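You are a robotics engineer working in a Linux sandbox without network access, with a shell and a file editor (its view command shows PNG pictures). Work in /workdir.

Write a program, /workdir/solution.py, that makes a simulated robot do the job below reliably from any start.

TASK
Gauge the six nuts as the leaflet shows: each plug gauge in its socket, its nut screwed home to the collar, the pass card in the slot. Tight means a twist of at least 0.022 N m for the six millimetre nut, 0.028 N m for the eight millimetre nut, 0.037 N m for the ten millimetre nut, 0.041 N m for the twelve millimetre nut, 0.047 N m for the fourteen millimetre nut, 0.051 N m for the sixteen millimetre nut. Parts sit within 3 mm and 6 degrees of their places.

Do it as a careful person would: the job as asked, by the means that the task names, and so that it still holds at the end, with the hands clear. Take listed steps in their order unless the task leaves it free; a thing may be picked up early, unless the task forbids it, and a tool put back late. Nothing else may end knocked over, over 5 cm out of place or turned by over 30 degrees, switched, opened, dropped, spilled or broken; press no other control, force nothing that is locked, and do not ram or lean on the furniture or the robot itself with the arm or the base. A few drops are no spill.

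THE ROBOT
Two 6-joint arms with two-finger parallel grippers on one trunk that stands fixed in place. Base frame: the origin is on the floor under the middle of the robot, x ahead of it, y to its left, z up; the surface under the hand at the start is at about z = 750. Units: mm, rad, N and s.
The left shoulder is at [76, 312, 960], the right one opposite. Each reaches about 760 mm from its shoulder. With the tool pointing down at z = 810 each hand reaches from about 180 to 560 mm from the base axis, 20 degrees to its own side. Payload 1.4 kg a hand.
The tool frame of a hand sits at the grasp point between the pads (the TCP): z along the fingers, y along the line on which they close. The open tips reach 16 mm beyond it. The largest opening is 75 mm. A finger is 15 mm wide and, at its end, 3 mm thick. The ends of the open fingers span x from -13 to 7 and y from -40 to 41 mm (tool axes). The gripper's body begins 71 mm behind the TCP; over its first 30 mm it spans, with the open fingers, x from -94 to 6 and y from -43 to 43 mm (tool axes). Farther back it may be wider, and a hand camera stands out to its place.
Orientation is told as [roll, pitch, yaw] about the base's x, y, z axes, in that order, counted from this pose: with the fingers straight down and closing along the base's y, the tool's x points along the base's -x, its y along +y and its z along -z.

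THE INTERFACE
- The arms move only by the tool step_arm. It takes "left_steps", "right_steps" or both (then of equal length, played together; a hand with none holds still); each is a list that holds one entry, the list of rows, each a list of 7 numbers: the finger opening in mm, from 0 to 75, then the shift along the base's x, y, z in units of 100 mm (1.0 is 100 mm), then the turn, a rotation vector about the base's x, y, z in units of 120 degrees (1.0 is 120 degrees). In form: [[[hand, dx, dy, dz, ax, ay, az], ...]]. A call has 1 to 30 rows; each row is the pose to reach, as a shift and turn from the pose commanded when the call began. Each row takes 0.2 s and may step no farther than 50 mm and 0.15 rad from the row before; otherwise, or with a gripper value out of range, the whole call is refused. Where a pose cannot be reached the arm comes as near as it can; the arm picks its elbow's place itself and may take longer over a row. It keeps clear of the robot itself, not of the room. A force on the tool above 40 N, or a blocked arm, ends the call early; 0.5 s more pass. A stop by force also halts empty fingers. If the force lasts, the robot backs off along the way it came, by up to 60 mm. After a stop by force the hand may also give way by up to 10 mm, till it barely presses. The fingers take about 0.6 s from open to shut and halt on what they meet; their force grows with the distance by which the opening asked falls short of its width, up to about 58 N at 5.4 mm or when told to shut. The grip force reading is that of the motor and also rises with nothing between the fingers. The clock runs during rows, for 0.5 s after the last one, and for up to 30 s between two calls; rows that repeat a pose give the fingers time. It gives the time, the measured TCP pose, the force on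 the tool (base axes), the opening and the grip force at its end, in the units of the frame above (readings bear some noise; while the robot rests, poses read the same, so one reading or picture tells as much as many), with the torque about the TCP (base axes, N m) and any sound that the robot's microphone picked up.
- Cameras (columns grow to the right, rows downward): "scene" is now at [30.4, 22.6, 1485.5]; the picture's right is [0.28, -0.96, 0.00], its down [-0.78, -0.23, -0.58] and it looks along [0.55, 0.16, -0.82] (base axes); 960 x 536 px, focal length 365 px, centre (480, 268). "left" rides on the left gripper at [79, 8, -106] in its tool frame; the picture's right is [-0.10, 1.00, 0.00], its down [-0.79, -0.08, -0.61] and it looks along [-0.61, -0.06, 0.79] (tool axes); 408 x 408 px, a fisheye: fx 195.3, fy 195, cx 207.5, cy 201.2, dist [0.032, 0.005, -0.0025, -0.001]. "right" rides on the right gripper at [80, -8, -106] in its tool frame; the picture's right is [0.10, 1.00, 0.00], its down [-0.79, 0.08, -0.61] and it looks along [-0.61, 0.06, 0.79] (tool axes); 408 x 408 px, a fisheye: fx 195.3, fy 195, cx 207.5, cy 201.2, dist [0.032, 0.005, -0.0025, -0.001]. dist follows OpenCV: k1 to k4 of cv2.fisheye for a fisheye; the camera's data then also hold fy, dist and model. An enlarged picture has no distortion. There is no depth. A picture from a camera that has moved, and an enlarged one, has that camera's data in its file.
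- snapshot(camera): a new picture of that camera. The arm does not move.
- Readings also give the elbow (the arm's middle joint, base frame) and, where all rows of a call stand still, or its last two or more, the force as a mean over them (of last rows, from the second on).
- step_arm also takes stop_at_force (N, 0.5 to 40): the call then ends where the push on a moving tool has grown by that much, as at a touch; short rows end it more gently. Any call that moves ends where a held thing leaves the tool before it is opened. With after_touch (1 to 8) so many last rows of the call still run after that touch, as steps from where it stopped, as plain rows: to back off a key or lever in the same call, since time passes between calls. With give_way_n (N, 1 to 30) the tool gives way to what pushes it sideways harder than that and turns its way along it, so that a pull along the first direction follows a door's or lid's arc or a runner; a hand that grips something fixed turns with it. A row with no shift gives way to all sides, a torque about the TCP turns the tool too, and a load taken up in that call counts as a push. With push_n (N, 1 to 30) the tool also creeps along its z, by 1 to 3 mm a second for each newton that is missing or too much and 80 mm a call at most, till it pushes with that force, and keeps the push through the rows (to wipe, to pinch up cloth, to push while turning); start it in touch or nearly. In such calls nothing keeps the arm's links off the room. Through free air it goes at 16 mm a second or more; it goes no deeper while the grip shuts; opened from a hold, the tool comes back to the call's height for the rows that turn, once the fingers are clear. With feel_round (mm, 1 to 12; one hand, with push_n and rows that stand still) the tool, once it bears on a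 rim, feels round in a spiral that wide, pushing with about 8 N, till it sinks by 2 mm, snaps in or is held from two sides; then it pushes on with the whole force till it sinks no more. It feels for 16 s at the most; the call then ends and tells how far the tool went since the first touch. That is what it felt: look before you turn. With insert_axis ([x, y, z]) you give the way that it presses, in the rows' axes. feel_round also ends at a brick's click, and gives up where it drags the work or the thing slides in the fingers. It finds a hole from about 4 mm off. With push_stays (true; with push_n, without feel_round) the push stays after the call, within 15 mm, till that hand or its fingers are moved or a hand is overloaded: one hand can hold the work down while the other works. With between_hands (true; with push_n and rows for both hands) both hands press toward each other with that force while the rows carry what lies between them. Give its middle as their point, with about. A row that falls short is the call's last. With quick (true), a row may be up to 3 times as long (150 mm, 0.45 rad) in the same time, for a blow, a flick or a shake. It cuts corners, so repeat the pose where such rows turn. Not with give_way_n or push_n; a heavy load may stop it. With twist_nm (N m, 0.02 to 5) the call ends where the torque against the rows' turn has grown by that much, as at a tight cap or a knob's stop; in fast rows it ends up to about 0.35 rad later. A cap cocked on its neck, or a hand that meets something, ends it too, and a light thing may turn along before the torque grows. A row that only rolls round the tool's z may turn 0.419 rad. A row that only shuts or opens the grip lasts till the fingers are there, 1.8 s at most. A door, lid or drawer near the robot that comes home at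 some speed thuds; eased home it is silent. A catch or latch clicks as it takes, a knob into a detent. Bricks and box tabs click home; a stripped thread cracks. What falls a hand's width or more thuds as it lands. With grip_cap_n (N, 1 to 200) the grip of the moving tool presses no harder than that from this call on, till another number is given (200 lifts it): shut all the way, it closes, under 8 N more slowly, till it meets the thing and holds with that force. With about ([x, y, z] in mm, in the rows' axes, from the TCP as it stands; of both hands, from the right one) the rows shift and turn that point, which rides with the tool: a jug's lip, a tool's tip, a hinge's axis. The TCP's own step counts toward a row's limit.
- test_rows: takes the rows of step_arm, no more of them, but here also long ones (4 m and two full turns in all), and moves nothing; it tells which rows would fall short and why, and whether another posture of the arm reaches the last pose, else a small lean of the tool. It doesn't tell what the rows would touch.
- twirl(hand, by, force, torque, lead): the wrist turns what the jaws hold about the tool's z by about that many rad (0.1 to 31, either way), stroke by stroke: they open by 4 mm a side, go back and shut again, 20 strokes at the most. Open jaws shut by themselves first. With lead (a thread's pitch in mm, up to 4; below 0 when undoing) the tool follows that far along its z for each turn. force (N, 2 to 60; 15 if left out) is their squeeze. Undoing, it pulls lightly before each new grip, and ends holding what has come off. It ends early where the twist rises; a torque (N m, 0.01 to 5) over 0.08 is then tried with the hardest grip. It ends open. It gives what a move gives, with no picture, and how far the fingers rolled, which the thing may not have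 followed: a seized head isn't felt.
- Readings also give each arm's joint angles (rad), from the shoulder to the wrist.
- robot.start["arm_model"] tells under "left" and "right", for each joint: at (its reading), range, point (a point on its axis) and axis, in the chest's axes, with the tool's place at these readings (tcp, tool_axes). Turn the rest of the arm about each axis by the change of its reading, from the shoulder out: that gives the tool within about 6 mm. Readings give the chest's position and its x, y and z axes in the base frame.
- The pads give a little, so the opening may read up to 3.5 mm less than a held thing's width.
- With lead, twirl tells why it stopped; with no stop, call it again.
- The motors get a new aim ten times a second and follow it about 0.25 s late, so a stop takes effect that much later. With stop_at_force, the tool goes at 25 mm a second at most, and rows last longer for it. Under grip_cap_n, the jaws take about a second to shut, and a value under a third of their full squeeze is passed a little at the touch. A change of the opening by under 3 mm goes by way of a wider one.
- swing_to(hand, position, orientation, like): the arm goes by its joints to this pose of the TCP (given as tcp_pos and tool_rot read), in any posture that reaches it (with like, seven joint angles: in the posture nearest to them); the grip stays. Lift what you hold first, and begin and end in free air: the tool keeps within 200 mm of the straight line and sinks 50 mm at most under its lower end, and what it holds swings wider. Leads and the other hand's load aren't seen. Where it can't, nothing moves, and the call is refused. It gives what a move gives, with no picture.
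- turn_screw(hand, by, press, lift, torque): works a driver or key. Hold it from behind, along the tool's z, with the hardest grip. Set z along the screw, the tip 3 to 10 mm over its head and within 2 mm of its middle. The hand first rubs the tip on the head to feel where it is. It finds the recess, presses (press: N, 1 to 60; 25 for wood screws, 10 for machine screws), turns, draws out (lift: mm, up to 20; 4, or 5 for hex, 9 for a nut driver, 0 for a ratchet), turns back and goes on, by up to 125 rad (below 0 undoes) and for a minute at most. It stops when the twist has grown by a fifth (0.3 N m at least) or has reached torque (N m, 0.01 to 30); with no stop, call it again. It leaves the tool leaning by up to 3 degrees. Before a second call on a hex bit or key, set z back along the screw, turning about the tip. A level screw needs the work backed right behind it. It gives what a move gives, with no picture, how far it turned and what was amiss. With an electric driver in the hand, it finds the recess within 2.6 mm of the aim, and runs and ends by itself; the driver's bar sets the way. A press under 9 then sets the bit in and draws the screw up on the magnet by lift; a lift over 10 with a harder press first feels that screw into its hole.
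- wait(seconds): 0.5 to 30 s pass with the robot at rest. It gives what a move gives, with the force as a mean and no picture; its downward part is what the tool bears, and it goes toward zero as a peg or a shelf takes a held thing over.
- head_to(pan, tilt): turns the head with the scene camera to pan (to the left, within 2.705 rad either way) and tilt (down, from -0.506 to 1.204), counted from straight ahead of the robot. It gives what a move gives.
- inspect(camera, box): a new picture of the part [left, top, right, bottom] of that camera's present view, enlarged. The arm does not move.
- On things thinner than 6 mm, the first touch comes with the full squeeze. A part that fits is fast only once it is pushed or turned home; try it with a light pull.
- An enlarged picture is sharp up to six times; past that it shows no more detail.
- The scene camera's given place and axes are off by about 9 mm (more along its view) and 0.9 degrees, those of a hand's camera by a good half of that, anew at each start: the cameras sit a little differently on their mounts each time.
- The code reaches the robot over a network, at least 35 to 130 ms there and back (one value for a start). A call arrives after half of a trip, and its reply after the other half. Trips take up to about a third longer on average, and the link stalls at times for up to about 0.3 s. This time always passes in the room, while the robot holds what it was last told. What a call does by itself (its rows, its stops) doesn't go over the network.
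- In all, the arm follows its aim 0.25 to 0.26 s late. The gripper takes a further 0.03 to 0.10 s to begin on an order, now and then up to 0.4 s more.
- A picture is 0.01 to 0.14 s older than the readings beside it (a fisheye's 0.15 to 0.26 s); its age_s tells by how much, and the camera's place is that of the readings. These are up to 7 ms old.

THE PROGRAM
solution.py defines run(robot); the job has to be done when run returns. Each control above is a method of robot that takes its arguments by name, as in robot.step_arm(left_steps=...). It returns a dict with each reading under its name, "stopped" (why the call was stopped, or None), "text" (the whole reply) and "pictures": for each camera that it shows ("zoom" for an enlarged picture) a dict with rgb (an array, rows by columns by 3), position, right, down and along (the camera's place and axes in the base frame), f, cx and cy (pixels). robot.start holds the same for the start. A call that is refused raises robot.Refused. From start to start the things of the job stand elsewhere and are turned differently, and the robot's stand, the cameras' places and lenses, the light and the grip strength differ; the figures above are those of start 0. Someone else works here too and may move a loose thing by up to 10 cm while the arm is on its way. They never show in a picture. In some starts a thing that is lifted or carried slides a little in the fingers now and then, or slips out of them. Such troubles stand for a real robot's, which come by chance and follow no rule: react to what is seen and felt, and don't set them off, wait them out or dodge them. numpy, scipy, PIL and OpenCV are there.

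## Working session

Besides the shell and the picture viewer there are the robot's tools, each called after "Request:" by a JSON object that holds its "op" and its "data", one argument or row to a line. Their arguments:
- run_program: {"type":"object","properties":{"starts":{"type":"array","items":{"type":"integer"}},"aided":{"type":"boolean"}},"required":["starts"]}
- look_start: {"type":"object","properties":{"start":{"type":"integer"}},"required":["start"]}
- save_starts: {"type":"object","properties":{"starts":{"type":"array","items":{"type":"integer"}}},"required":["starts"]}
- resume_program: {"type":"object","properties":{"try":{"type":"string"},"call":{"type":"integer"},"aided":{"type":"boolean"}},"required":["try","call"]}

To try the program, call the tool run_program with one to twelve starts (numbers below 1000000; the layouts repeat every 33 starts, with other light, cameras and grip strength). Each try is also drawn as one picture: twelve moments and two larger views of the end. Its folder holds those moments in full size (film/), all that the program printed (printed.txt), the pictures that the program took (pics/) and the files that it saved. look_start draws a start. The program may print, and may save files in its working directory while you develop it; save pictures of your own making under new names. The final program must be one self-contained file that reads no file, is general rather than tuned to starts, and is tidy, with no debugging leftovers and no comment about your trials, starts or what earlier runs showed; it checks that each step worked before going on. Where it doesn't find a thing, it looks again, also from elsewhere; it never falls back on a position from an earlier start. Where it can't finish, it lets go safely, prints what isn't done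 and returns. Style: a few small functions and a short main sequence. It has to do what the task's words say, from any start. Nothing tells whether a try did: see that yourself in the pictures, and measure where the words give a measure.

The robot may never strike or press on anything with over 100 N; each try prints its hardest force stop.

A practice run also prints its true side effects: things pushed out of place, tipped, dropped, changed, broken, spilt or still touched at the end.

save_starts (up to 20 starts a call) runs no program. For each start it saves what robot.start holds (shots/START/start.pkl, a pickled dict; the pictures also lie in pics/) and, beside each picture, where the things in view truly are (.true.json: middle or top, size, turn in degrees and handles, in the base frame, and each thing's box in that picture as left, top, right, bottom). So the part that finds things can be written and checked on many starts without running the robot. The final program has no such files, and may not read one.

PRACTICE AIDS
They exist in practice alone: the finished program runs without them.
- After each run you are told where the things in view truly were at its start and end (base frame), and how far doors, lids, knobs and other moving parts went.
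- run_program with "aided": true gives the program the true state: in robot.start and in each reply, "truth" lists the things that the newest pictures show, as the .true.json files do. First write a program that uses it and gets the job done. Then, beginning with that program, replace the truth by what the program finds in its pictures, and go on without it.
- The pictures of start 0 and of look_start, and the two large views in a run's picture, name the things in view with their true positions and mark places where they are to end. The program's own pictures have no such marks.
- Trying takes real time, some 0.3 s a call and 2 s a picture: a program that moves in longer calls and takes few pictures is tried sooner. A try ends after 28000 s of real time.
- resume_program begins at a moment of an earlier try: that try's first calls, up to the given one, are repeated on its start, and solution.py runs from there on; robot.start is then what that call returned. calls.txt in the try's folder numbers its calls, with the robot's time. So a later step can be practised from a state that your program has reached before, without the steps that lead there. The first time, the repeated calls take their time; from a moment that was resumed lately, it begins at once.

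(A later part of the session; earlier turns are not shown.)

```bash
cd /workdir/dev; cat p4_survey.py p5_arm.py
```

```text
# ---------------------------------------------------------------- finding the things from the head

class Trouble(Exception):
    """A step did not work."""


ON_TABLE = (5, 5, 0, 0, 0, .05)
IN_HOLE = (.7, .7, 0, .012, .012, .05)
ON_STUD = (.15, .15, 1, 0, 0, .1)
BENCH_GREEN = (35, 110, 90)
LOOKS = {"fixture": ((220, 130), (140, 140, 140), FIXTURE_TOP),
         "holder": ((110, 220), (215, 160, 100), HOLDER_TOP),
         "tray": ((146, 206), (235, 230, 220), 12)}


def top_view(view, height, step=4):
    """The bench as seen from straight above, with the x and y of each pixel."""
    grid = np.stack(np.meshgrid(np.arange(130., 830, step), np.arange(-750., 550, step), indexing="ij"), -1)
    points = np.dstack([grid, np.full(grid.shape[:2], TABLE + height)])
    pixels = view.pixels(points)
    return np.where(view.inside(pixels)[..., None], view.colours(pixels), np.float32(BENCH_GREEN)), grid


def likely_places(view, name, step=4):
    """Poses at which a slab of the thing's size and colour stands out from the bench, best first."""
    (width, length), colour, height = LOOKS[name]
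    image, grid = top_view(view, height, step)
    half = 36
    offsets = np.stack(np.meshgrid(*[np.arange(-half, half + 1.) * step] * 2, indexing="ij"), -1)
    green = image[..., 1] - np.maximum(image[..., 0], image[..., 2] * .9)
    bench = cv2.GaussianBlur(np.float32(green > .08 * image[..., 1]), (0, 0), 1)
    tint = unit(image + 1) - unit(np.float32(colour))
    alike = np.exp(-(tint ** 2).sum(2) / .03) * np.minimum(image.mean(2) / np.mean(colour) * 1.6, 1) * (1 - bench)
    scores = []
    for angle in np.arange(0, 180, 5) * DEG:
        outside = (np.abs(offsets @ spin(angle)[:2, :2]) - (width / 2, length / 2)).max(2)
        slab, border = np.float32(outside < 0), np.float32((outside > 0) & (outside < 20))
        scores.append(cv2.filter2D(np.float32(alike), -1, slab / slab.sum() - .7 * border / border.sum()))
    score, angles, places = np.max(scores, 0), np.argmax(scores, 0) * 5 * DEG, []
    for _ in range(4):
        best = np.unravel_index(score.argmax(), score.shape)
        places.append(pose((*grid[best], TABLE), (0, 0, angles[best])))
        score[norm(grid - grid[best], axis=2) < 100] = -1
    return places


class Bench:
    """What stands where. The head camera's view of the bench sets the frame for everything."""

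    def __init__(self, robot):
        self.robot, self.correction = robot, np.eye(4)
        self.fixture, self.holder, self.tray, self.card = make_fixture(), make_holder(), make_tray(), make_card()
        self.gauges = {size: make_gauge(size) for size in SIZES}
        self.nuts = {size: make_nut(size) for size in SIZES}
        self.in_holder = {self.card: CARD_HOLE, **{self.gauges[size]: HOLES[size] for size in SIZES}}
        self.on_tray = list(self.nuts.values())
        self.things = [self.fixture, self.holder, self.tray, self.card, *self.gauges.values(), *self.on_tray]
        self.fitted, self.wide = [], None

    def group(self, base):
        """The base and the parts that stand still on it."""
        return [base, *{self.holder: self.in_holder, self.tray: self.on_tray}.get(base, ())]

    def base_of(self, part):
        return self.holder if part in self.in_holder else self.tray if part in self.on_tray else self.fixture

    def play(self, part):
        return IN_HOLE if part in self.in_holder else ON_STUD if part in self.fitted else ON_TABLE

    def take(self, part):
        self.in_holder.pop(part, None)
        self.on_tray = [nut for nut in self.on_tray if nut is not part]

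    def view(self, reply, name):
        view = View(reply["pictures"][name])
        view.pose = self.correction @ view.pose
        return view

    def look(self):
        self.wide = self.view(self.robot.snapshot(camera="scene"), "scene")

    def close_up(self, points):
        pixels = self.wide.pixels(points)
        low, high = (np.clip(p, 0, self.wide.size) for p in (pixels.min(0) - 6, pixels.max(0) + 6))
        if (high - low).min() < 5:
            raise Trouble("a thing lies outside the head camera's view")
        return self.view(self.robot.inspect(camera="scene", box=[*map(float, low), *map(float, high)]), "zoom")

    def put(self, base, place):
        base.pose = place
        if base is self.holder:
            for part, hole in self.in_holder.items():
                part.pose = place @ pose((*hole, HOLE_FLOOR))

    def find(self, base):
        """Find the fixture, the holder or the tray. Returns a close view of it."""
        width, length = LOOKS[base.name][0]
        for place in likely_places(self.wide, base.name):
            view = self.close_up(apply(place, prism(rectangle(width, length, 0), 70)))
            trials = []
            for way_round in (place, place @ spin(np.pi)):
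                self.put(base, way_round)
                group = [base, *self.in_holder] if base is self.holder else [base]
                self.put(base, search(view, group, self.things, base.pose, (5, 5, 5, 0, 0, .05), (6, 4, 3, 2)) @ base.pose)
                align([view], {base: (3, 3, 10, .02, .02, .03)}, self.things)
                self.put(base, base.pose)
                trials.append((np.mean([agreement([view], body, self.things)[0] for body in group[:1] + group]), base.pose))
            quality, found = max(trials, key=lambda trial: trial[0])
            if quality > .5:
                eye, top = view.pose[:3, 3], found[:3, 3]
                on_table = eye + (top - eye) * (TABLE - eye[2]) / (top[2] - eye[2])
                self.put(base, pose(on_table, (0, 0, heading_of(found))))
                return view
        base.pose = None
        raise Trouble(f"the {base.name} was not found")

    def survey(self):
        """Find everything, and level the head camera by the things that stand on the bench."""
        self.look()
        bases = (self.fixture, self.holder, self.tray)
        views = [self.find(base) for base in bases]
        before = views[0].pose
        align(views, dict.fromkeys(bases, (20, 20, 0, 0, 0, .03)), self.things, (9, 9, 9, .015, .015, .015), (12, 8, 5, 3, 2))
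        self.correction = views[0].pose @ inv(before) @ self.correction
        self.find_parts(*views[1:])

    def review(self):
        """Find the loose things again."""
        self.look()
        views = [self.find(base) for base in (self.holder, self.tray)]
        align(views, dict.fromkeys((self.holder, self.tray), ON_TABLE), self.things)
        self.find_parts(*views)

    def find_parts(self, holder_view, tray_view):
        self.put(self.holder, self.holder.pose)
        if self.in_holder:
            align([holder_view], dict.fromkeys(self.in_holder, IN_HOLE), self.things, reaches=(4, 2.5, 2))
        self.find_nuts(tray_view)

    def find_nuts(self, view):
        """Tell the standing nuts apart by fitting each size to each dark bore over the tray."""
        eye = view.pose[:3, 3]
        grey = view.image.mean(2)
        dark = np.uint8(grey < .42 * cv2.dilate(grey, np.ones((25, 25))))
        _, _, boxes, centres = cv2.connectedComponentsWithStats(cv2.morphologyEx(dark, cv2.MORPH_OPEN, np.ones((3, 3))))
        others = [thing for thing in self.things if thing not in self.on_tray]
        trials = []
        for (_, _, width, _, _), centre in zip(boxes[1:], centres[1:]):
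            ray = view.pose[:3, :3] @ (*((centre - view.centre) / view.focal), 1)
            for size, nut in self.nuts.items():
                depth = (TABLE + TRAY_FLOOR + 3 * size - eye[2]) / ray[2]
                foot = eye + ray * depth - (0, 0, 3 * size)
                fits = .6 < width * depth / view.focal / size < 1.5
                if nut in self.on_tray and fits and (np.abs(apply(inv(self.tray.pose), foot)[:2]) < (70, 100)).all():
                    for angle in np.arange(4) * 15 * DEG:
                        nut.pose = pose(foot, (0, 0, angle))
                        align([view], {nut: (1.5, 1.5, 0, 0, 0, .2)}, others, reaches=(4, 2.5, 2))
                        trials.append((agreement([view], nut, others)[0], nut, nut.pose))
        found = {}
        for quality, nut, place in sorted(trials, key=lambda trial: -trial[0]):
            top = view.pixels(apply(place, (0, 0, nut.length)))
            if quality > .45 and nut not in found and all(norm(top - other[1]) > 10 for other in found.values()):
                found[nut] = place, top
        for nut in self.on_tray:
            nut.pose = found[nut][0] if nut in found else None
        if found:
            align([view], dict.fromkeys(found, (1, 1, 0, 0, 0, .1)), self.things, reaches=(3, 2, 2))

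    def obstacles(self, *apart_from):
        """The things in the way, with walls beside the holder and the tray, as other things stand beyond them."""
        ys = np.concatenate([apply(base.pose, base.corners)[:, 1] for base in (self.holder, self.tray)])
        walls = [Body("wall", [np.zeros((0, 7))], [prism(rectangle(600, 200, 0), 240)]) for _ in range(2)]
        walls[0].pose, walls[1].pose = pose((600, ys.min() - 140, TABLE)), pose((600, ys.max() + 170, TABLE))
        return [thing for thing in self.things if thing not in apart_from] + walls


# ---------------------------------------------------------------- the arms

DOWN = np.diag([-1., 1, -1, 1])
LOWEST = np.array([-2.5, -1.536, .5, -1.536, -1.536, -2.059])
HIGHEST = np.array([2.5, 2.059, 3.054, 1.536, 1.536, 2.059])
USUAL = np.array([0, .5, 1.6, .4, 0, 0])
WRIST = np.array([-44, 0, -166.3])
BENCH_CENTRE = pose((450, 0, 820))
BASE_PLAY = .12 * DEG
GRIP = np.array([1., 0, 7])


def hand_pose(point, heading, lean):
    """The fingers point down, and lean out towards the heading."""
    return pose(point, (0, 0, heading)) @ pose(turn=(0, -lean, 0)) @ DOWN


def tool_of(side, joints):
    yaw, shoulder, elbow, pitch, sway, roll = joints
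    return (pose((60, 300 * side, 960), (0, 0, yaw)) @ pose((20, 0, 0), (0, shoulder, 0))
            @ pose((0, 0, 264), (0, elbow - np.pi / 2, 0)) @ pose((245, 0, 60), (0, pitch - np.pi / 2, 0))
            @ pose((0, 0, -74), (sway, 0, 0)) @ spin(roll) @ DOWN @ pose(-WRIST))


def joints_of(side, tool):
    x, y, z = apply(tool, WRIST) - (60, 300 * side, 960)
    yaw = np.arctan2(y, x)
    R = spin(-yaw) @ tool @ DOWN
    pitch, sway, roll = np.arctan2(R[0, 2], R[2, 2]), -np.arcsin(R[1, 2]), np.arctan2(R[1, 0], R[1, 1])
    out, rise = np.hypot(x, y) - 20 + 74 * np.sin(pitch), z + 74 * np.cos(pitch)
    span, upper, fore = np.hypot(out, rise), 264, 252.24
    shoulder = np.arctan2(out, rise) - np.arccos(np.clip((upper ** 2 + span ** 2 - fore ** 2) / (2 * upper * span), -1, 1))
    elbow = np.pi + np.arctan2(60, 245) - np.arccos(np.clip((upper ** 2 + fore ** 2 - span ** 2) / (2 * upper * fore), -1, 1))
    return np.array([yaw, shoulder, elbow, pitch + np.pi - shoulder - elbow, sway, roll])


def between(start, end):
    """Poses after the start, up to the end, that gather speed and lose it gently."""
    shift, swing = end[:3, 3] - start[:3, 3], as_vector(end @ inv(start))[3:]
    size = max(norm(shift) / 22, norm(swing) / .085)
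    count = int(size + min(size, 1.5)) + 1
    return [pose(start[:3, 3] + shift * share, swing * share) @ pose(-start[:3, 3]) @ start
            for share in .5 - .5 * np.cos(np.pi * np.arange(1, count + 1) / count)]


class Arm:
    """An arm that learns from its camera how far the hand truly is from where the motors read it."""

    def __init__(self, robot, name):
        self.robot, self.name, self.side = robot, name, 1 if name == "left" else -1
        self.fingers = [make_finger(1), make_finger(-1)]
        self.mount, self.opening, self.held, self.in_hand = np.eye(4), 75, None, None
        self.errors = np.zeros(21)  # joint zeros, joint gains, the base's pose, the tool's shift
        self.doubt = np.diag(np.r_[.012, .012, .02, [.04] * 3, [.01] * 6, [9] * 3, .004, .004, .01, [2] * 3] ** 2)
        self.play, self.travel, self.joints, self.parked = 0, 0, None, True
        self.take(robot.start)
        self.aim, self.goal, self.trim = self.read, self.tool, np.zeros(6)
        self.lens = View(robot.start["pictures"][name])
        self.camera = inv(self.read) @ self.lens.pose

    def take(self, reply):
        self.reply, self.gap = reply, reply[f"{self.name}_finger_gap"]
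        self.force = np.array(reply[f"{self.name}_wrist_force"])
        turn = Rotation.from_euler("xyz", reply[f"{self.name}_tool_rot"]).as_rotvec()
        self.read = pose(reply[f"{self.name}_tcp_pos"], turn) @ DOWN
        self.pass_through(joints_of(self.side, self.read))
        self.update()

    def pass_through(self, joints):
        if self.joints is not None:
            self.play = np.clip(self.play - (joints - self.joints)[0], -BASE_PLAY, BASE_PLAY)
            self.travel += norm((joints - self.joints) * (500, 500, 400, 250, 200, 100))
        self.joints = joints

    def update(self):
        self.tool = self.true_tool(self.errors)
        for finger, side in zip(self.fingers, (1, -1)):
            finger.pose = self.tool @ pose((0, side * self.gap / 2, 0))
        if self.held:
            self.held.pose = self.tool @ self.in_hand

    def true_tool(self, errors):
        joints = self.joints + errors[:6] + errors[6:12] * (self.joints - USUAL) + np.eye(6)[0] * self.play
        return BENCH_CENTRE @ nudge(errors[12:18]) @ inv(BENCH_CENTRE) @ tool_of(self.side, joints) @ pose(errors[18:])

    def joints_for(self, tool):
        """The readings at which the tool will truly be there."""
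        errors = self.errors
        tool = BENCH_CENTRE @ inv(BENCH_CENTRE @ nudge(errors[12:18])) @ tool @ pose(-errors[18:])
        return USUAL + (joints_of(self.side, tool) - errors[:6] - USUAL) / (1 + errors[6:12])

    def learn(self, seen, limit):
        """Kalman update of the errors by a seen pose of the tool, unless it is too unlikely."""
        self.doubt[12:18, 12:18] += np.diag([.06] * 3 + [1.2e-4] * 3) ** 2 * (self.travel + 10)
        noise, prior, self.travel = np.diag([.2] * 3 + [.002] * 3) ** 2, self.errors, 0
        for _ in range(3):
            misfit = [as_vector(inv(seen) @ self.true_tool(self.errors + step)) for step in np.eye(22, 21) * 1e-4]
            J = (np.array(misfit[:-1]) - misfit[-1]).T / 1e-4
            expected = J @ self.doubt @ J.T + noise
            if misfit[-1] @ inv(expected + 30 * noise) @ misfit[-1] > limit ** 2:
                return False
            gain = self.doubt @ J.T @ inv(expected)
            self.errors = prior - gain @ (misfit[-1] + J @ (prior - self.errors))
        self.doubt -= gain @ J @ self.doubt
        self.update()
        return True

    def rest(self):
        """Wait till the arm has stopped swaying."""
        for _ in range(8):
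            before = self.read
            self.take(self.robot.wait(seconds=.5))
            if norm(as_vector(inv(before) @ self.read) * (1, 1, 1, 130, 130, 130)) < .5:
                break

    def view(self, point, half):
        """An enlarged picture from the hand's camera, of so many pixels each side of the point."""
        ray = apply(inv(self.tool @ self.mount @ self.camera), point)
        angle = np.arctan2(norm(ray[:2]), ray[2])
        middle = unit(ray[:2]) * angle * (1 + .032 * angle ** 2) * self.lens.focal + self.lens.centre
        middle = np.clip(middle, half, self.lens.size - half)
        reply = self.robot.inspect(camera=self.name, box=[*map(float, middle - half), *map(float, middle + half)])
        view = View(reply["pictures"]["zoom"])
        view.on_hand = self.mount @ inv(self.read) @ view.pose
        view.pose = self.tool @ view.on_hand
        return view

    def calibrate(self):
        """Find how the camera sits on the hand from the half open fingers."""
        for opening, turn in ((50, 0), (58, .4), (44, -.4)):
            self.go(self.tool @ spin(turn), opening=opening)
            self.rest()
            view = self.view(apply(self.tool, (-10, 0, -15)), 70)
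            view.image = 255 * (view.image / 255) ** .6
            move = search(view, self.fingers, [], view.pose, (3, 3, 8, .005, .005, .005), (12, 6, 3, 2))
            view.pose = inv(move) @ view.pose
            align([view], dict.fromkeys(self.fingers), [], (3, 3, 7, .004, .004, .004))
            if min(agreement([view], finger, [])[0] for finger in self.fingers) > .7:
                self.mount = inv(self.tool) @ view.pose @ inv(view.on_hand) @ self.mount
                return
        raise Trouble(f"the {self.name} camera does not show its fingers")

    def follow(self, path, opening=None, **options):
        """Move the tool through these true poses, one a row."""
        openings = np.broadcast_to(self.opening if opening is None else opening, len(path))
        targets = np.array([self.joints_for(tool) for tool in path])
        play, yaw = self.play, self.joints[0] + self.play
        for target in targets:
            play, yaw = np.clip(play - 3 * (target[0] - yaw), -BASE_PLAY, BASE_PLAY), target[0]
            target[0] -= play
        for first in range(0, len(path), 30):
            aims = [tool_of(self.side, target + self.trim) for target in targets[first:first + 30]]
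            rows = [[float(width), *(aim - self.aim)[:3, 3] / 100, *as_vector(aim @ inv(self.aim))[3:] / (120 * DEG)]
                    for aim, width in zip(aims, openings[first:])]
            reply = self.robot.step_arm(**{f"{self.name}_steps": [rows]}, **options)
            for target in targets[first:first + 30]:
                if abs(target[0] - targets[-1, 0]) > .01:
                    self.pass_through(target)
            self.take(reply)
            self.aim, self.goal, self.opening = aims[-1], path[-1], rows[-1][0]
            if reply["stopped"] or "out of reach" in reply["text"]:
                self.aim, self.trim = self.read, np.zeros(6)
                raise Trouble(f"the {self.name} arm fell short ({reply['stopped'] or 'out of reach'})")

    def go(self, *goals, opening=None):
        path = [self.tool]
        for goal in goals:
            path += between(path[-1], goal)
        self.follow(path[1:] + path[-1:], opening)

    def grip(self, opening, force=20):
        self.take(self.robot.step_arm(**{f"{self.name}_steps": [[[opening] + [0] * 6] * 3]}, grip_cap_n=force))
        self.opening = opening

    def hold(self, part):
        """The jaws have centred the part between them and turned its faces to theirs."""
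        self.held, self.in_hand = part, inv(self.tool) @ part.pose
        self.in_hand = pose(turn=np.cross(self.in_hand[:3, 1], (0, 1, 0))) @ self.in_hand
        self.in_hand[1, 3] = 0
        part.pivot = apply(inv(self.in_hand), GRIP)[2]

    def loaded(self):
        return self.gap > self.held.width - 2

    def check_load(self):
        if self.held and not self.loaded():
            raise Trouble(f"the {self.held.name} has slipped out")

    def steer(self, goal, share=.8):
        """Offset the next commands by a share of what the soft joints miss the goal by."""
        self.trim = np.clip(self.trim + share * (self.joints_for(goal) - self.joints), -.028, .028)

    def settle(self, goal, within):
        """Go there and correct for sag and friction."""
        for _ in range(7):
            self.go(goal)
            if norm(as_vector(inv(goal) @ self.tool) * (1, 1, 1, 60, 60, 60)) < within:
                break
            self.steer(goal)
```

```bash
cd /workdir/dev; cat p6_plan.py p7_work.py p8_nuts.py p9_main.py
```

```text
# ---------------------------------------------------------------- choosing grips

CRUISE = TABLE + 145


def cloud(corners, step=7):
    """Points all over a convex solid."""
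    hull = ConvexHull(corners)
    points = [a + (b - a) * u + (c - a) * v for a, b, c in np.array(corners, float)[hull.simplices]
              for n in [int(max(norm(b - a), norm(c - a), norm(c - b)) / step) + 1]
              for u in np.arange(n + 1) / n for v in np.arange(n + 1) / n if u + v < 1.001]
    return np.array(points)[np.unique(np.round(np.array(points) / (.7 * step)), axis=0, return_index=True)[1]]


def block(low, high):
    return np.array([(x, y, z) for x in (low[0], high[0]) for y in (low[1], high[1]) for z in (low[2], high[2])])


FINGER_CLOUD = np.vstack([make_finger(1).corners, cloud(make_finger(1).corners[:8], 4), cloud(make_finger(1).corners[8:], 9)])
PALM_CLOUD = cloud(block((-94, -55, -150), (12, 55, -71)), 14)
CAMERA_CLOUD = cloud(block((-16, -16, -28), (16, 16, 2)))


def hand_cloud(arm, opening):
    finger = FINGER_CLOUD + (0, opening / 2, 0)
    return np.vstack([finger, finger * (1, -1, 1), PALM_CLOUD, apply(arm.camera, CAMERA_CLOUD)])


def distance(points, body):
    local = apply(inv(body.pose), points)
    local = local[((local > body.corners.min(0) - 25) & (local < body.corners.max(0) + 25)).all(1)]
    return min((local @ planes[:, :3].T + planes[:, 3]).max(1).min(initial=25) for planes in body.planes)


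def clearance(arm, tool, opening, things):
    points = apply(tool, hand_cloud(arm, opening))
    return min(points[:, 2].min() - TABLE, *(distance(points, thing) for thing in things if thing.pose is not None))


def reach_margin(arm, tool):
    joints = arm.joints_for(tool)
    return min((joints - LOWEST).min(), (HIGHEST - joints).min())


def grip_on(height, lean, turn=0):
    """The tool's pose in the frame of an upright part, holding it at that height."""
    return hand_pose((0, 0, height), turn, lean) @ pose(-GRIP)


def ways_round(place, ways):
    return [place @ spin(2 * np.pi * k / ways) for k in range(ways)]


def bearing(arm, place):
    """How far the place's heading is from pointing away from the arm's shoulder."""
    return wrap(heading_of(place) - np.arctan2(place[1, 3] - 300 * arm.side, place[0, 3] - 60))


def ease(arm, part, grip, places, things, sweep=(0,)):
    """The best of these poses of the part to have the hand at, with a merit in mm of room."""
    merits = []
    for place in places:
        tools = [place @ spin(angle) @ grip for angle in sweep]
        merit = 70 * min(reach_margin(arm, at) for tool in tools for at in (tool, up(40) @ tool))
        if merit > 0:
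            merit = min(merit, 12, *(clearance(arm, tool, open_width(part, len(sweep) > 1), things) for tool in tools))
        merits.append(merit - 1.5 * abs(bearing(arm, place)))
    return max(merits), places[np.argmax(merits)]


def aloft(arm, tool):
    """A pose within reach above this one, at which the hand and its load pass over everything."""
    load = apply(arm.in_hand, arm.held.corners) if arm.held else FINGER_CLOUD
    outward = apply(spin(arm.joints_for(tool)[0]), (0, -1, 0))
    for lean in np.arange(0, .8, .05):
        raised = pose(tool[:3, 3], lean * outward) @ pose(-tool[:3, 3]) @ tool
        raised = up(CRUISE - apply(raised, load)[:, 2].min()) @ raised
        if reach_margin(arm, raised) > .08:
            break
    return raised


def open_width(part, turning=False):
    return part.width * 1.16 + 11 if turning else part.width + 10


def choose_grip(arms, bench, part, heights, targets, sweep=(0,), mate=None):
    """The arm, the grip, and which way round to take the part and to put it down."""
    things = bench.obstacles(part, mate)
    options = []
    for arm in arms:
        for lean in np.arange(-20 if part.ways == 2 else 20, 70, 4) * DEG:
            for height in heights:
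                grip = grip_on(height, lean)
                taking, source = ease(arm, part, grip, ways_round(part.pose, part.ways), things)
                if taking > -5:
                    putting, target = ease(arm, part, grip, targets, things, sweep)
                    merit = min(taking, putting) + .1 * (taking + putting) - 3 * abs(lean - .4) - .1 * abs(height - heights[0])
                    options.append((merit, arm, grip, source, target))
    if not options or max(option[0] for option in options) < -3:
        raise Trouble(f"there is no room to move the {part.name}")
    return max(options, key=lambda option: option[0])


# ---------------------------------------------------------------- seeing from the hand

IN_HAND = (.5, .7, 1, .004, .012, .002)
SLID = (2, .7, 8, .004, .02, .002)
IN_SOCKET = (.3, .3, .5, .012, .012, .04)


def refit(views, part, others, spread, wider=None):
    """Fit the part to the views; also seek it within the wider spread. Returns how well it fits."""
    before = part.pose
    align(views, {part: spread}, others, reaches=(5, 3, 2))
    quality, found = agreement(views, part, others)[0], part.pose
    if wider and quality < .93:
        part.pose = before
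        part.pose = search(views[-1], [part], others, before @ up(part.pivot), wider) @ before
        align(views, {part: np.minimum(wider, np.multiply(spread, 3))}, others, reaches=(5, 3, 2))
        rival = agreement(views, part, others)[0]
        if rival > quality + .06:
            return rival
    part.pose = found
    return quality


def sight(arm, bench, base, point):
    """Correct the arm by two pictures of the base around the point, check its load, and return the pictures."""
    arm.rest()
    views = [arm.view(point - (0, 0, 45), 105), arm.view(point, 60)]
    anchors = [thing for thing in bench.group(base) if thing.pose is not None]
    others, trials = bench.things + arm.fingers, []

    def see_from(tool):
        for view in views:
            view.pose = tool @ view.on_hand

    for seek in (False, True):
        see_from(arm.tool)
        if seek:
            see_from(inv(search(views[0], anchors, others, views[0].pose, (8, 8, 8, .04, .04, .04))) @ arm.tool)
        align(views[:1], dict.fromkeys(anchors), others, (6, 6, 6, .04, .04, .04), (10, 6, 4))
        see_from(views[0].pose @ inv(views[0].on_hand))
        align(views, dict.fromkeys(anchors), others, (3, 3, 3, .02, .02, .02), (5, 3, 2))
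        trials.append((agreement(views, base, others)[0], views[0].pose @ inv(views[0].on_hand)))
        if trials[0][0] > .85:
            break
    quality, seen = max(trials, key=lambda trial: trial[0])
    if quality < .6 or not arm.learn(seen, np.inf if base is bench.fixture else 6):
        raise Trouble(f"the {base.name} is not where it was")
    see_from(arm.tool)
    if arm.held:
        if refit(views, arm.held, others, IN_HAND, SLID) < .5:
            raise Trouble(f"the {arm.held.name} is not in the hand")
        arm.in_hand = inv(arm.tool) @ arm.held.pose
    return views


# ---------------------------------------------------------------- moving things

def resting(arm):
    return hand_pose((190, 480 * arm.side, 1000), 0, 0)


def gateway(arm):
    return hand_pose((300, 300 * arm.side, 1000), 0, .3)


def travel(arm, goal, opening=None):
    """Pass over everything to a place above the goal."""
    arm.go(gateway(arm) if arm.parked else aloft(arm, arm.tool), aloft(arm, goal), opening=opening)
    arm.parked = False
    arm.check_load()


def park(*arms):
    for arm in arms:
        if not arm.parked:
            arm.go(aloft(arm, arm.tool), gateway(arm), resting(arm))
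            arm.parked = True


def rise(arm, height):
    """Go straight up, in steps that are steered."""
    start = arm.tool
    for step in np.minimum(np.arange(9, height + 45, 9), height):
        arm.go(up(step) @ start)
        arm.steer(up(step) @ start, .6)
        if arm.tool[2, 3] - start[2, 3] > height - 2:
            break


def lower(arm, goal, clear, press=12):
    """Go straight down to the goal, steering while more than `clear` above it, or till the arm's spring
    is pressed in by `press` mm. Returns how far above the goal the tool has stopped."""
    aim = height = arm.tool[2, 3] - goal[2, 3]
    while height > .5 and height - aim < press:
        if height > clear:
            arm.steer(up(height) @ goal)
        step = 2 if abs(height - clear) < 6 else 4
        arm.follow([up(aim - step * share) @ goal for share in (.5, 1)])
        aim, height = aim - step, arm.tool[2, 3] - goal[2, 3]
    return height


def approach(arm, bench, part, grip, source):
    """Bring the open fingers round the part, looking at it twice on the way."""
    base, part.pose = bench.base_of(part), source
    travel(arm, source @ grip, open_width(part))
    for height in (None, 40):
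        if height:
            arm.settle(up(height) @ part.pose @ grip, 2)
        views = sight(arm, bench, base, apply(part.pose, (0, 0, .6 * part.length)))
        if refit(views, part, bench.things + arm.fingers, bench.play(part)) < .5:
            raise Trouble(f"the {part.name} is not where it was")
    arm.go(up(12) @ part.pose @ grip)
    arm.steer(up(12) @ part.pose @ grip)
    arm.settle(part.pose @ grip, 1.2)


def pick(arm, bench, part):
    in_hole = part in bench.in_holder
    arm.grip(0, 60 if in_hole else 25)
    if abs(arm.gap - part.width) > 1.5:
        raise Trouble(f"the {part.name} was not gripped squarely")
    bench.take(part)
    arm.hold(part)
    rise(arm, 35 if in_hole else 15)
    arm.check_load()


def release(arm):
    """Let the spring of the arm relax, then open the hand."""
    part, arm.held = arm.held, None
    part.pivot = 0
    arm.follow([arm.tool] * 2)
    arm.grip(open_width(part))


def insert(arm, bench, place):
    """Lower the held gauge or card into its socket or slot; where it meets the rim, try a little to one side."""
    part, depth = arm.held, FIXTURE_TOP - SOCKET_FLOOR
    point = apply(place, (0, 0, depth + 35))
    travel(arm, place @ inv(arm.in_hand))
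    sight(arm, bench, bench.fixture, apply(part.pose, (0, 0, 15)))
    for aside in ((0, 0, 0), (2, 0, 0), (-2, 0, 0), (0, 1.5, 0), (0, -1.5, 0), (4, 0, 0), (-4, 0, 0)):
        arm.settle(up(depth + 14) @ place @ inv(arm.in_hand), 2)
        sight(arm, bench, bench.fixture, point)
        goal = place @ pose(aside) @ inv(arm.in_hand)
        arm.settle(up(depth + 8) @ goal, 1.2)
        if lower(arm, goal, depth + 1) < 4:
            break
        rise(arm, depth + 14 + (place - part.pose)[2, 3])
    else:
        raise Trouble(f"the {part.name} does not go in")
    release(arm)
    part.pose = place
    rise(arm, 30)
    views = sight(arm, bench, bench.fixture, point)
    quality = refit(views, part, bench.things + arm.fingers, IN_SOCKET)
    if quality < .5 or norm(as_vector(inv(place) @ part.pose) * (1, 1, 1, 30, 30, 10)) > 3:
        part.pose = None
        raise Trouble(f"the {part.name} is not seated")
    bench.fitted.append(part)


def withdraw(arm):
    """Get clear after a mishap, keeping a part that is still in the hand."""
    if arm.held and not arm.loaded():
        arm.held.pose, arm.held = None, None
    if not arm.parked:
        arm.follow([arm.tool] * 2)
        if not arm.held:
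            arm.grip(min(arm.gap + 10, 75))
        rise(arm, np.clip(CRUISE - arm.tool[2, 3], 0, 40))
        park(arm)


# ---------------------------------------------------------------- screwing the nuts on

SWEEP = 30 * DEG
ARC = np.linspace(-SWEEP, SWEEP, 9)
FINGER_TIGHT = 12  # N of grip; the jaws ride up the flats at more than twice the twist that is asked for


def on_stud(gauge, height, heading):
    return pose(apply(gauge.pose, (0, 0, height)), (0, 0, heading))


def look_at_stud(arm, bench, gauge):
    return sight(arm, bench, bench.fixture, apply(gauge.pose, (0, 0, gauge.length)))


def is_caught(arm, bench, gauge):
    """Pull lightly: a nut that is in the thread takes the gauge along."""
    standing, start = gauge.pose, arm.tool
    rise(arm, 6)
    views = look_at_stud(arm, bench, gauge)
    fits = []
    for lift in (0, arm.tool[2, 3] - start[2, 3]):
        gauge.pose = up(lift) @ standing
        fits.append(refit(views, gauge, bench.things + arm.fingers, (.5, .5, 1, .015, .015, .06)))
    gauge.pose = standing
    if fits[1] > fits[0]:
        lower(arm, start, np.inf, 8)
    return fits[1] > fits[0]


def start_thread(arm, bench, gauge, heading):
    """Set the held nut on the stud, and turn it under a light push till the thread has caught."""
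    nut = arm.held

    def hand(height, turn):
        return on_stud(gauge, gauge.length + height, heading + turn) @ inv(arm.in_hand)

    travel(arm, hand(0, SWEEP))
    sight(arm, bench, bench.fixture, nut.pose[:3, 3])
    for _ in range(5):
        arm.settle(hand(12, SWEEP), 2)
        refit(look_at_stud(arm, bench, gauge), gauge, bench.things + arm.fingers, IN_SOCKET)
        arm.settle(hand(5, SWEEP), 1)
        lower(arm, hand(-3, SWEEP), 3.5, 11)
        pressed = (arm.goal - hand(0, SWEEP))[2, 3]
        arm.follow([hand(pressed, turn) for turn in ARC[::-1]])
        if is_caught(arm, bench, gauge):
            release(arm)
            bench.fitted.append(nut)
            thread_left(arm, bench, gauge, nut)
            return rise(arm, 25)
        arm.go(hand(12, -SWEEP))
    raise Trouble(f"the {nut.name} does not catch the thread")


def thread_left(arm, bench, gauge, nut):
    """How far the nut is from the collar."""
    views, others = look_at_stud(arm, bench, gauge), bench.things + arm.fingers
    height = apply(inv(gauge.pose), nut.pose[:3, 3])[2]
    refit(views, gauge, others, IN_SOCKET)
    nut.pose = gauge.pose @ up(height) @ spin(heading_of(nut.pose) - heading_of(gauge.pose))
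    if refit(views, nut, others, ON_STUD, (.2, .2, 3, 0, 0, .3)) < .5:
        raise Trouble(f"the {nut.name} is not on its gauge")
    return apply(inv(gauge.pose), nut.pose[:3, 3])[2] - COLLAR_TOP


def stroke(arm, nut, arc, careful):
    """Swing the open hand back and turn the nut on by a sixth. Returns whether it forced the jaws apart."""
    arm.follow(arc[:1] + arc, open_width(nut, True))
    arm.steer(arc[-1], .5)
    if not careful:
        arm.follow(arc[-1:] * 2 + arc[::-1], 0, grip_cap_n=FINGER_TIGHT)
        return False
    arm.grip(0, FINGER_TIGHT)
    narrowest = arm.gap
    for first in range(len(arc) - 2, 0, -2):
        arm.follow([arc[first], arc[first - 1]])
        if arm.gap - narrowest > .05 * nut.width:
            return True
        narrowest = min(narrowest, arm.gap)
    return False


def screw_home(arm, bench, size, grip, heading):
    """Run the nut down to the collar, slowly at the last, till it is tight."""
    nut, gauge, advance, tight = bench.nuts[size], bench.gauges[size], PITCH[size] / 6, False
    for _ in range(12):
        left = thread_left(arm, bench, gauge, nut)
        if tight and left < .8:
            return rise(arm, 25)
        quick = int(min((left - .5) / advance, 12))
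        for _ in range(quick if quick > 0 else 6):
            arc = [on_stud(gauge, COLLAR_TOP + max(left, 0), heading + turn) @ grip for turn in ARC]
            tight = stroke(arm, nut, arc, quick <= 0)
            if tight:
                break
            left -= advance
        arm.grip(open_width(nut, True))
        nut.pose = on_stud(gauge, COLLAR_TOP + max(left, 0), heading_of(arm.tool @ inv(grip)))
    raise Trouble(f"the {nut.name} did not come tight at the collar")


# ---------------------------------------------------------------- the job

def set_up(robot):
    """Clear the head's view, find the things, and let each arm find itself over the fixture."""
    bench, arms = Bench(robot), [Arm(robot, "left"), Arm(robot, "right")]
    for arm in arms:
        arm.go(resting(arm), opening=50)
        arm.calibrate()
    robot.head_to(pan=-.12, tilt=1.0)
    bench.survey()
    middle = apply(bench.fixture.pose, (0, 0, FIXTURE_TOP))
    for arm in arms:
        toward = middle - (60, 300 * arm.side, middle[2])
        travel(arm, hand_pose(middle - 90 * unit(toward), np.arctan2(toward[1], toward[0]), .35))
        sight(arm, bench, bench.fixture, middle + (0, 0, 30))
        park(arm)
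    return bench, arms


def reach_for(arms, bench, part, heights, targets, **room):
    """Bring the hand that suits the part round it. Returns the arm, its grip and the best of the targets."""
    if part.pose is None:
        raise Trouble(f"the {part.name} was not found")
    _, arm, grip, source, target = choose_grip(arms, bench, part, heights, targets, **room)
    park(*(other for other in arms if other is not arm))
    approach(arm, bench, part, grip, source)
    return arm, grip, target


def fetch(arms, bench, part, heights, targets, **room):
    """Have the part in a hand. Returns the arm and the best of the targets."""
    for arm in arms:
        if arm.held is part:
            things = bench.obstacles(part, room.get("mate"))
            return arm, ease(arm, part, inv(arm.in_hand), targets, things, room.get("sweep", (0,)))[1]
    arm, _, target = reach_for(arms, bench, part, heights, targets, **room)
    pick(arm, bench, part)
    return arm, target


def place_gauge(arms, bench, size):
    socket = bench.fixture.pose @ pose((*SOCKETS[size], SOCKET_FLOOR))
    arm, target = fetch(arms, bench, bench.gauges[size], (46, 52), ways_round(socket, 6))
    insert(arm, bench, target)


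def place_nut(arms, bench, size):
    nut, gauge = bench.nuts[size], bench.gauges[size]
    height, targets = max(.6 * nut.length, 15), ways_round(gauge.pose @ up(COLLAR_TOP), 24)
    room = dict(sweep=(-SWEEP, 0, SWEEP), mate=gauge)
    if nut not in bench.fitted:
        arm, target = fetch(arms, bench, nut, (height, height + 3, height + 6), targets, **room)
        start_thread(arm, bench, gauge, heading_of(target))
    arm, grip, target = reach_for(arms, bench, nut, (height,), targets, **room)
    screw_home(arm, bench, size, grip, heading_of(target))


def place_card(arms, bench):
    slot = bench.fixture.pose @ pose((*SLOT, SOCKET_FLOOR))
    arm, target = fetch(arms, bench, bench.card, (50,), ways_round(slot, 2))
    insert(arm, bench, target)


def persist(arms, bench, step, *args):
    """Do the step; after a mishap get clear, look at the bench again and take the step up anew."""
    for attempt in range(4):
        try:
            if attempt:
                for arm in arms:
                    withdraw(arm)
                bench.review()
            return step(arms, bench, *args)
        except Trouble as trouble:
            print("Trying again:", trouble)
    raise Trouble("giving up")
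```

```bash
cd /workdir/dev; cat hooks.py dev.py tools.py vm.py ed.py; cat t_plan.py t_mc.py; nproc; free -g
```

```text
"""Development logging: wraps functions of core."""
from dev import *
import traceback, functools
DBG=open('dbg.txt','w'); RB=[None]; PICS=[True]
def say(*a):
    print(RB[0].n,*a,file=DBG,flush=True)
def f1(v): return '['+' '.join('%.1f'%x for x in v)+']'
def miss(a,goal):
    v=as_vector(a.tool@inv(goal)); return f1(np.r_[(a.tool-goal)[:3,3],v[3:]/DEG])
def tname(part):
    n=part.name
    if 'gauge' in n: return NAMES[int(n[1:].split()[0])]+' plug'
    if 'nut' in n: return WORDS[int(n[1:].split()[0])]+' milli'
    return 'pass card' if 'card' in n else n
def tru(part):
    for t in getattr(RB[0],'truth',[]):
        if t['name'].startswith(tname(part)) or (' ' not in part.name or 'card' in part.name) and tname(part) in t['name']: return f"true {t['centre']} yaw {t['yaw']} tilt {t.get('tilt')}"
    return ''
def hook(owner,name):
    def deco(f):
        orig=getattr(owner,name)
        @functools.wraps(orig)
        def g(*a,**k): return f(orig,*a,**k)
        setattr(owner,name,g)
    return deco
@hook(core,'sight')
def _(o,arm,bench,base,point,*a,**k):
    before=arm.tool; ih=arm.in_hand
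    try: V=o(arm,bench,base,point,*a,**k)
    except Trouble as e: say('  sight FAILED',e); raise
    others=bench.things+arm.fingers
    say('  sight',arm.name[0],base.name,f1(vec(inv(before)@arm.tool)),'q%.2f'%agreement(V,base,others)[0])
    if PICS[0]:
        for i,v in enumerate(V): show(RB[0],v,[t for t in bench.things if t.pose is not None]+arm.fingers,others,'ab'[i])
    return V
@hook(core,'refit')
def _(o,views,part,*a,**k):
    before=part.pose; q=o(views,part,*a,**k)
    say('    refit',part.name,'q%.2f'%q,f1(vec(up(-part.pivot)@inv(before)@part.pose@up(part.pivot))),'at',f1(apply(part.pose,(0,0,part.length/2))),tru(part)); return q
@hook(core.Arm,'settle')
def _(o,arm,goal,within,*a,**k):
    n=RB[0].n; r=o(arm,goal,within,*a,**k); say('  settle',RB[0].n-n,miss(arm,goal),'trim',f1(arm.trim*1e3)); return r
@hook(core.Arm,'grip')
def _(o,arm,*a,**k):
    b=arm.tool; o(arm,*a,**k); say('  grip',a,'gap',arm.gap,miss(arm,b))
@hook(core.Arm,'take')
def _(o,arm,reply):
    o(arm,reply)
    L=[l for l in reply['text'].split('\n') if not l.startswith(('t:','left_','right_','chest','head','left joints','right joints'))] if reply is not RB[0].start else []
    if L or reply.get('stopped'): say('  TEXT',reply.get('stopped'),L)
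@hook(core,'rise')
def _(o,arm,h,*a,**k):
    g=up(h)@arm.tool; o(arm,h,*a,**k); say('  rise',round(h),miss(arm,g),'gap',arm.gap)
@hook(core,'lower')
def _(o,arm,goal,*a,**k):
    n=RB[0].n; r=o(arm,goal,*a,**k); say('  lower',RB[0].n-n,miss(arm,goal),'lag',f1((arm.aim-arm.read)[:3,3])); return r
@hook(core,'choose_grip')
def _(o,arms,bench,part,*a,**k):
    r=o(arms,bench,part,*a,**k); g=r[2]
    say('PLAN',part.name,r[1].name,'lean %.0f merit %.0f'%(np.arctan2(g[0,2],-g[2,2])/DEG,r[0]),'t',r[1].reply['t']); return r
def session(main):
    def run(robot):
        rb=RB[0]=Log(robot); t0=time.time()
        try: main(rb)
        except Exception as e: say(traceback.format_exc()); print('EXC',rb.n,repr(e))
        finally: rb.save(); print('calls',rb.n,'real',round(time.time()-t0))
    return run
class Replay:
    """Feeds the logged replies of a run again."""
    Refused=Exception
    def __init__(s,run,start,first=0): s.log=loadlog(run,start); s.start=s.log[0][2]; s.n=0; s.first=first
    def __getattr__(s,n):
        def f(**k):
            s.n+=1; name,_,r=s.log[s.n-s.first]
            assert name==n,(s.n,name,n)
            if r.get('truth'): s.truth=r['truth']
            return r
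        if n=='truth': return []
        return f
@hook(core,'stroke')
def _(o,arm,nut,arc,careful):
    gaps=[]; f=arm.follow
    def g(*a,**k): f(*a,**k); gaps.append((arm.gap,miss(arm,a[0][-1]),arm.reply[arm.name+'_torque'][2]))
    arm.follow=g
    try: r=o(arm,nut,arc,careful)
    finally: del arm.follow
    say('  stroke',int(careful),'start',gaps[0][1],'end',gaps[-1][1],[x[0] for x in gaps[1:]],[x[2] for x in gaps[1:]],r); return r
for name in ('thread_left','is_caught'):
    @hook(core,name)
    def _(o,*a,name=name,**k):
        r=o(*a,**k); say(' ',name.upper(),round(float(r),2)); return r
def slot(tag):
    k=0
    while True:
        try: os.mkdir(f'/tmp/slot_{tag}_{k}'); return k
        except FileExistsError: k+=1
@hook(core,'withdraw')
def _(o,arm):
    if arm.name=='left':
        say('TROUBLE',repr(sys.exc_info()[1]))
        for t in getattr(RB[0],'truth',[]): say('      ',t['name'],t['centre'],t['yaw'],t.get('tilt'))
    o(arm)
def _print(*a): print(RB[0].n,*a); say(*a)
core.print=_print
import sys,os,copy; sys.path.insert(0,'/workdir/dev')
from tools import *
class Log:
    def __init__(s,robot): s.robot=robot; s.log=[('start',{},robot.start)]; s.start=robot.start; s.Refused=robot.Refused; s.n=0
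    def __getattr__(s,n):
        def f(**k):
            s.n+=1
            r=getattr(s.robot,n)(**k); s.log.append((n,k,{a:b for a,b in r.items() if a!='pictures' or n in('inspect','snapshot')})); s.last=r
            if r.get('truth'): s.truth=r['truth']
            return r
        return f
    def save(s): pickle.dump(s.log,open('log.pkl','wb'))
class P(pickle.Pickler):
    def persistent_id(s,o): return 'robot' if isinstance(o,Log) else None
def checkpoint(rb,name,state):
    P(open(f'ck_{name}.pkl','wb')).dump((rb.n,state)); open('ck.txt','a').write(f'{name} {rb.n}; ')
def restore(rb,run,name,start=None):
    u=pickle.Unpickler(open(rundir(run,start)+f'/ck_{name}.pkl','rb')); u.persistent_load=lambda k:rb
    rb.n,state=u.load(); return state
def show(rb,view,bodies,others,tag=''):
    im=draw(view,bodies,others,1.5,True); cv2.putText(im,f'{rb.n} {tag}',(2,14),0,.5,(0,255,255),1); cv2.imwrite(f'v{rb.n:04d}{tag}.jpg',im)
def truth(rb,word):
    for t in rb.truth:
        if word in t['name']: return t
def fix(rb,b,arm,anchors,point,wide=False,loose={},half=45):
    point=np.array(point,float); others=b.things+arm.fingers; before=arm.tool; was={k:k.pose for k in loose}
    V=[arm.view(point-(0,0,45),105)]
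    if not wide: V.append(arm.view(point,half))
    if wide: V[0].pose=inv(search(V[0],anchors,others,V[0].pose,[8,8,8,.05,.05,.05]))@V[0].pose
    align(V,dict.fromkeys(anchors),others,(6,6,6,.04,.04,.04))
    arm.learn(V[0].pose@inv(V[0].on_hand))
    was={k:k.pose for k in loose}
    if loose: align(V[-1:],loose,others)
    print(rb.n,'fix',vec(inv(before)@arm.tool),[round(float(agreement(V,a,others)[0]),2) for a in [anchors[0],*loose]],*[vec(inv(was[k])@k.pose) for k in loose])
    if arm.held in loose: arm.in_hand=inv(arm.tool)@arm.held.pose
    for i,v in enumerate(V): show(rb,v,anchors+list(loose)+arm.fingers,others,'ab'[i])
    return V
def rep(rb,arm,tag,goal):
    L=[l for l in arm.reply['text'].split('\n') if not l.startswith(('t:','left_','right_','chest','head','left joints','right joints'))]
    print(rb.n,tag,'miss',vec(pose(-goal[:3,3])@arm.tool@inv(goal)@pose(goal[:3,3])),'F',arm.force,'Mz',arm.reply[arm.name+'_torque'][2],'gap',arm.gap,arm.reply['stopped'] or '',L or '')
def facing(a,T,off=0):
    rad=np.arctan2(T[1,3]-300*a.side,T[0,3]-60)+off
    return T@spin(np.round(wrap(rad-heading_of(T))/(60*DEG))*60*DEG)
import pickle, glob, time, cv2, numpy as np
import core
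from core import *
from mont import mont
np.set_printoptions(precision=2, suppress=True, linewidth=200)
def rundir(run,start=None):
    return glob.glob(f'/workdir/runs/{run:03d}_start{start if start is not None else "*"}')[0]
def loadlog(run,start=None): return pickle.load(open(rundir(run,start)+'/log.pkl','rb'))
def pictures(log):
    out=[];last=None
    for i,(n,k,r) in enumerate(log):
        if 't' in r: last=r
        if n=='inspect': out.append(dict(i=i,cam=k['camera'],pic=r['pictures']['zoom'],state=last,truth=r.get('truth')))
    return out
def draw(view,bodies,others=(),scale=2,flip=False):
    im=cv2.resize(view.image[...,::-1].clip(0,255).astype(np.uint8),None,fx=scale,fy=scale,interpolation=cv2.INTER_CUBIC)
    for b in bodies:
        if b.pose is None: continue
        local,found,n,w=match_edges(view,b,others,3)
        px=view.pixels(apply(b.pose,local)); ok=(norm(px-found,axis=1)<1.2)&(w>0)
        for p,o in zip((px+.5)*scale-.5,ok):
            cv2.circle(im,(int(round(p[0]*16)),int(round(p[1]*16))),12,(0,255,0) if o else (255,0,255),-1,cv2.LINE_AA,4)
    return im[::-1,::-1].copy() if flip else im
def vec(T):
    v=as_vector(T); v[3:]/=DEG; return v
NAMES=dict(zip(SIZES,('white','yellow','red','green','blue','purple')))
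WORDS=dict(zip(SIZES,('six','eight','ten','twelve','fourteen','sixteen')))
import sys,glob,cv2
sys.path.insert(0,'/workdir/dev')
from mont import mont
run=int(sys.argv[1]); st=sys.argv[2]; cols=int(sys.argv[3]); scale=float(sys.argv[4])
fs=sorted(glob.glob(f'/workdir/runs/{run:03d}_start{st}/v*.jpg'))
if len(sys.argv)>5:
    if '-' in sys.argv[5]:
        lo,hi=map(int,sys.argv[5].split('-')); fs=[f for f in fs if lo<=int(f.split('/v')[-1][:4])<=hi]
    else: fs=[f for f in fs if str(int(f.split('/v')[-1][:4])) in sys.argv[5:]]
print(len(fs)); mont([cv2.imread(f) for f in fs],'/workdir/pics/a.png',cols,scale)
def sub(f,*pairs):
    f='/workdir/dev/'+f; s=open(f).read()
    for a,b in pairs:
        assert s.count(a)>=1,(f,a)
        s=s.replace(a,b)
    open(f,'w').write(s)
def cut(f,a,b,new):
    f='/workdir/dev/'+f; s=open(f).read(); i=s.index(a); j=s.index(b,i+1) if b else len(s)
    open(f,'w').write(s[:i]+new+s[j:])
from dev import *
class RB: pass
def layout(st):
    _,arms=restore(RB(),11,'survey',st); A=list(arms.values()); b=Bench(None); P=pickle.load(open(f'/tmp/w/lay{st}.pkl','rb'))
    for t in b.things: t.pose=P[t.name]
    return b,A
if __name__=='__main__':
  for st in range(66,78):
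    b,A=layout(st); F=b.fixture; t0=time.time(); out=[]
    def show(tag,f):
        try:
            m,a,g,s,t=f(); lean=np.arctan2(g[0,2],-g[2,2])/DEG
            out.append(f'{tag}:{a.name[0]}{lean:.0f}/{m:.0f}'); return t
        except Trouble as e: out.append(f'{tag}:FAIL')
    for s in (16,14,12,10,8,6):
        g=b.gauges[s]; place=F.pose@pose((*SOCKETS[s],SOCKET_FLOOR)); g.pose=place
    for s in (12,14,16,6,8,10):
        n=b.nuts[s]; g=b.gauges[s]; place=g.pose@up(COLLAR_TOP); h=max(n.length*.6,15)
        uv=apply(inv(b.tray.pose),n.pose[:3,3])[:2]
        show(f'n{s}({abs(uv[0]):.0f},{abs(uv[1]):.0f})',lambda:choose_grip(A,b,n,(h,h+3),ways_round(place,24),np.array([-30,0,30])*DEG,g)); n.pose=place
    place=F.pose@pose((*SLOT,SOCKET_FLOOR))
    show('card',lambda:choose_grip(A,b,b.card,(50,),ways_round(place,2)))
    print(st,' '.join(out),round(time.time()-t0))
from dev import *
class RB: pass
R=np.random.default_rng(1); U=R.uniform; fails={}
for it in range(100):
    b,arms=restore(RB(),11,'survey',66+it%12); A=list(arms.values()); F=b.fixture
    c=np.array([U(430,550),U(-155,15),750]); F.pose=pose(c,(0,0,-np.pi/2))
    H=pose(c+(U(-110,15),U(175,280),0),(0,0,(-90+U(-35,35))*DEG)); mv=H@inv(b.holder.pose); b.holder.pose=H
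    for p in b.in_holder: p.pose=mv@p.pose
    T=pose(c+(U(-115,5),U(-285,-225),0),(0,0,(90+U(-35,35))*DEG)); mv=T@inv(b.tray.pose); b.tray.pose=T
    for p in b.on_tray: p.pose=mv@p.pose
    def show(tag,f,p):
        try:
            m,a,g,s,t=f(); lean=np.arctan2(g[0,2],-g[2,2])/DEG
            if lean>54 or m<0: print(it,tag,a.name,round(lean),round(m),c[:2].round(),p.pose[:2,3].round())
        except Trouble as e: print(it,tag,'FAIL',c[:2].round(),p.pose[:2,3].round())
    for s in (16,14,12,10,8,6):
        g=b.gauges[s]; place=F.pose@pose((*SOCKETS[s],SOCKET_FLOOR))
        if s>10: show(f'g{s}',lambda:choose_grip(A,b,g,(45,52),ways_round(place,6)),g)
        g.pose=place
    for s in (12,14,16,6,8,10):
        n=b.nuts[s]; g=b.gauges[s]; place=g.pose@up(COLLAR_TOP)
        if s in (12,6): show(f'n{s}',lambda:choose_grip(A,b,n,(max(n.length*.6,15),),ways_round(place,24),np.array([-30,0,30])*DEG,g),n)
        n.pose=place
    place=F.pose@pose((*SLOT,SOCKET_FLOOR))
    show('card',lambda:choose_grip(A,b,b.card,(50,),ways_round(place,2)),b.card)
2
               total        used        free      shared  buff/cache   available
Mem:               3           0           3           0           0           3
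Swap:              0           0           0
```

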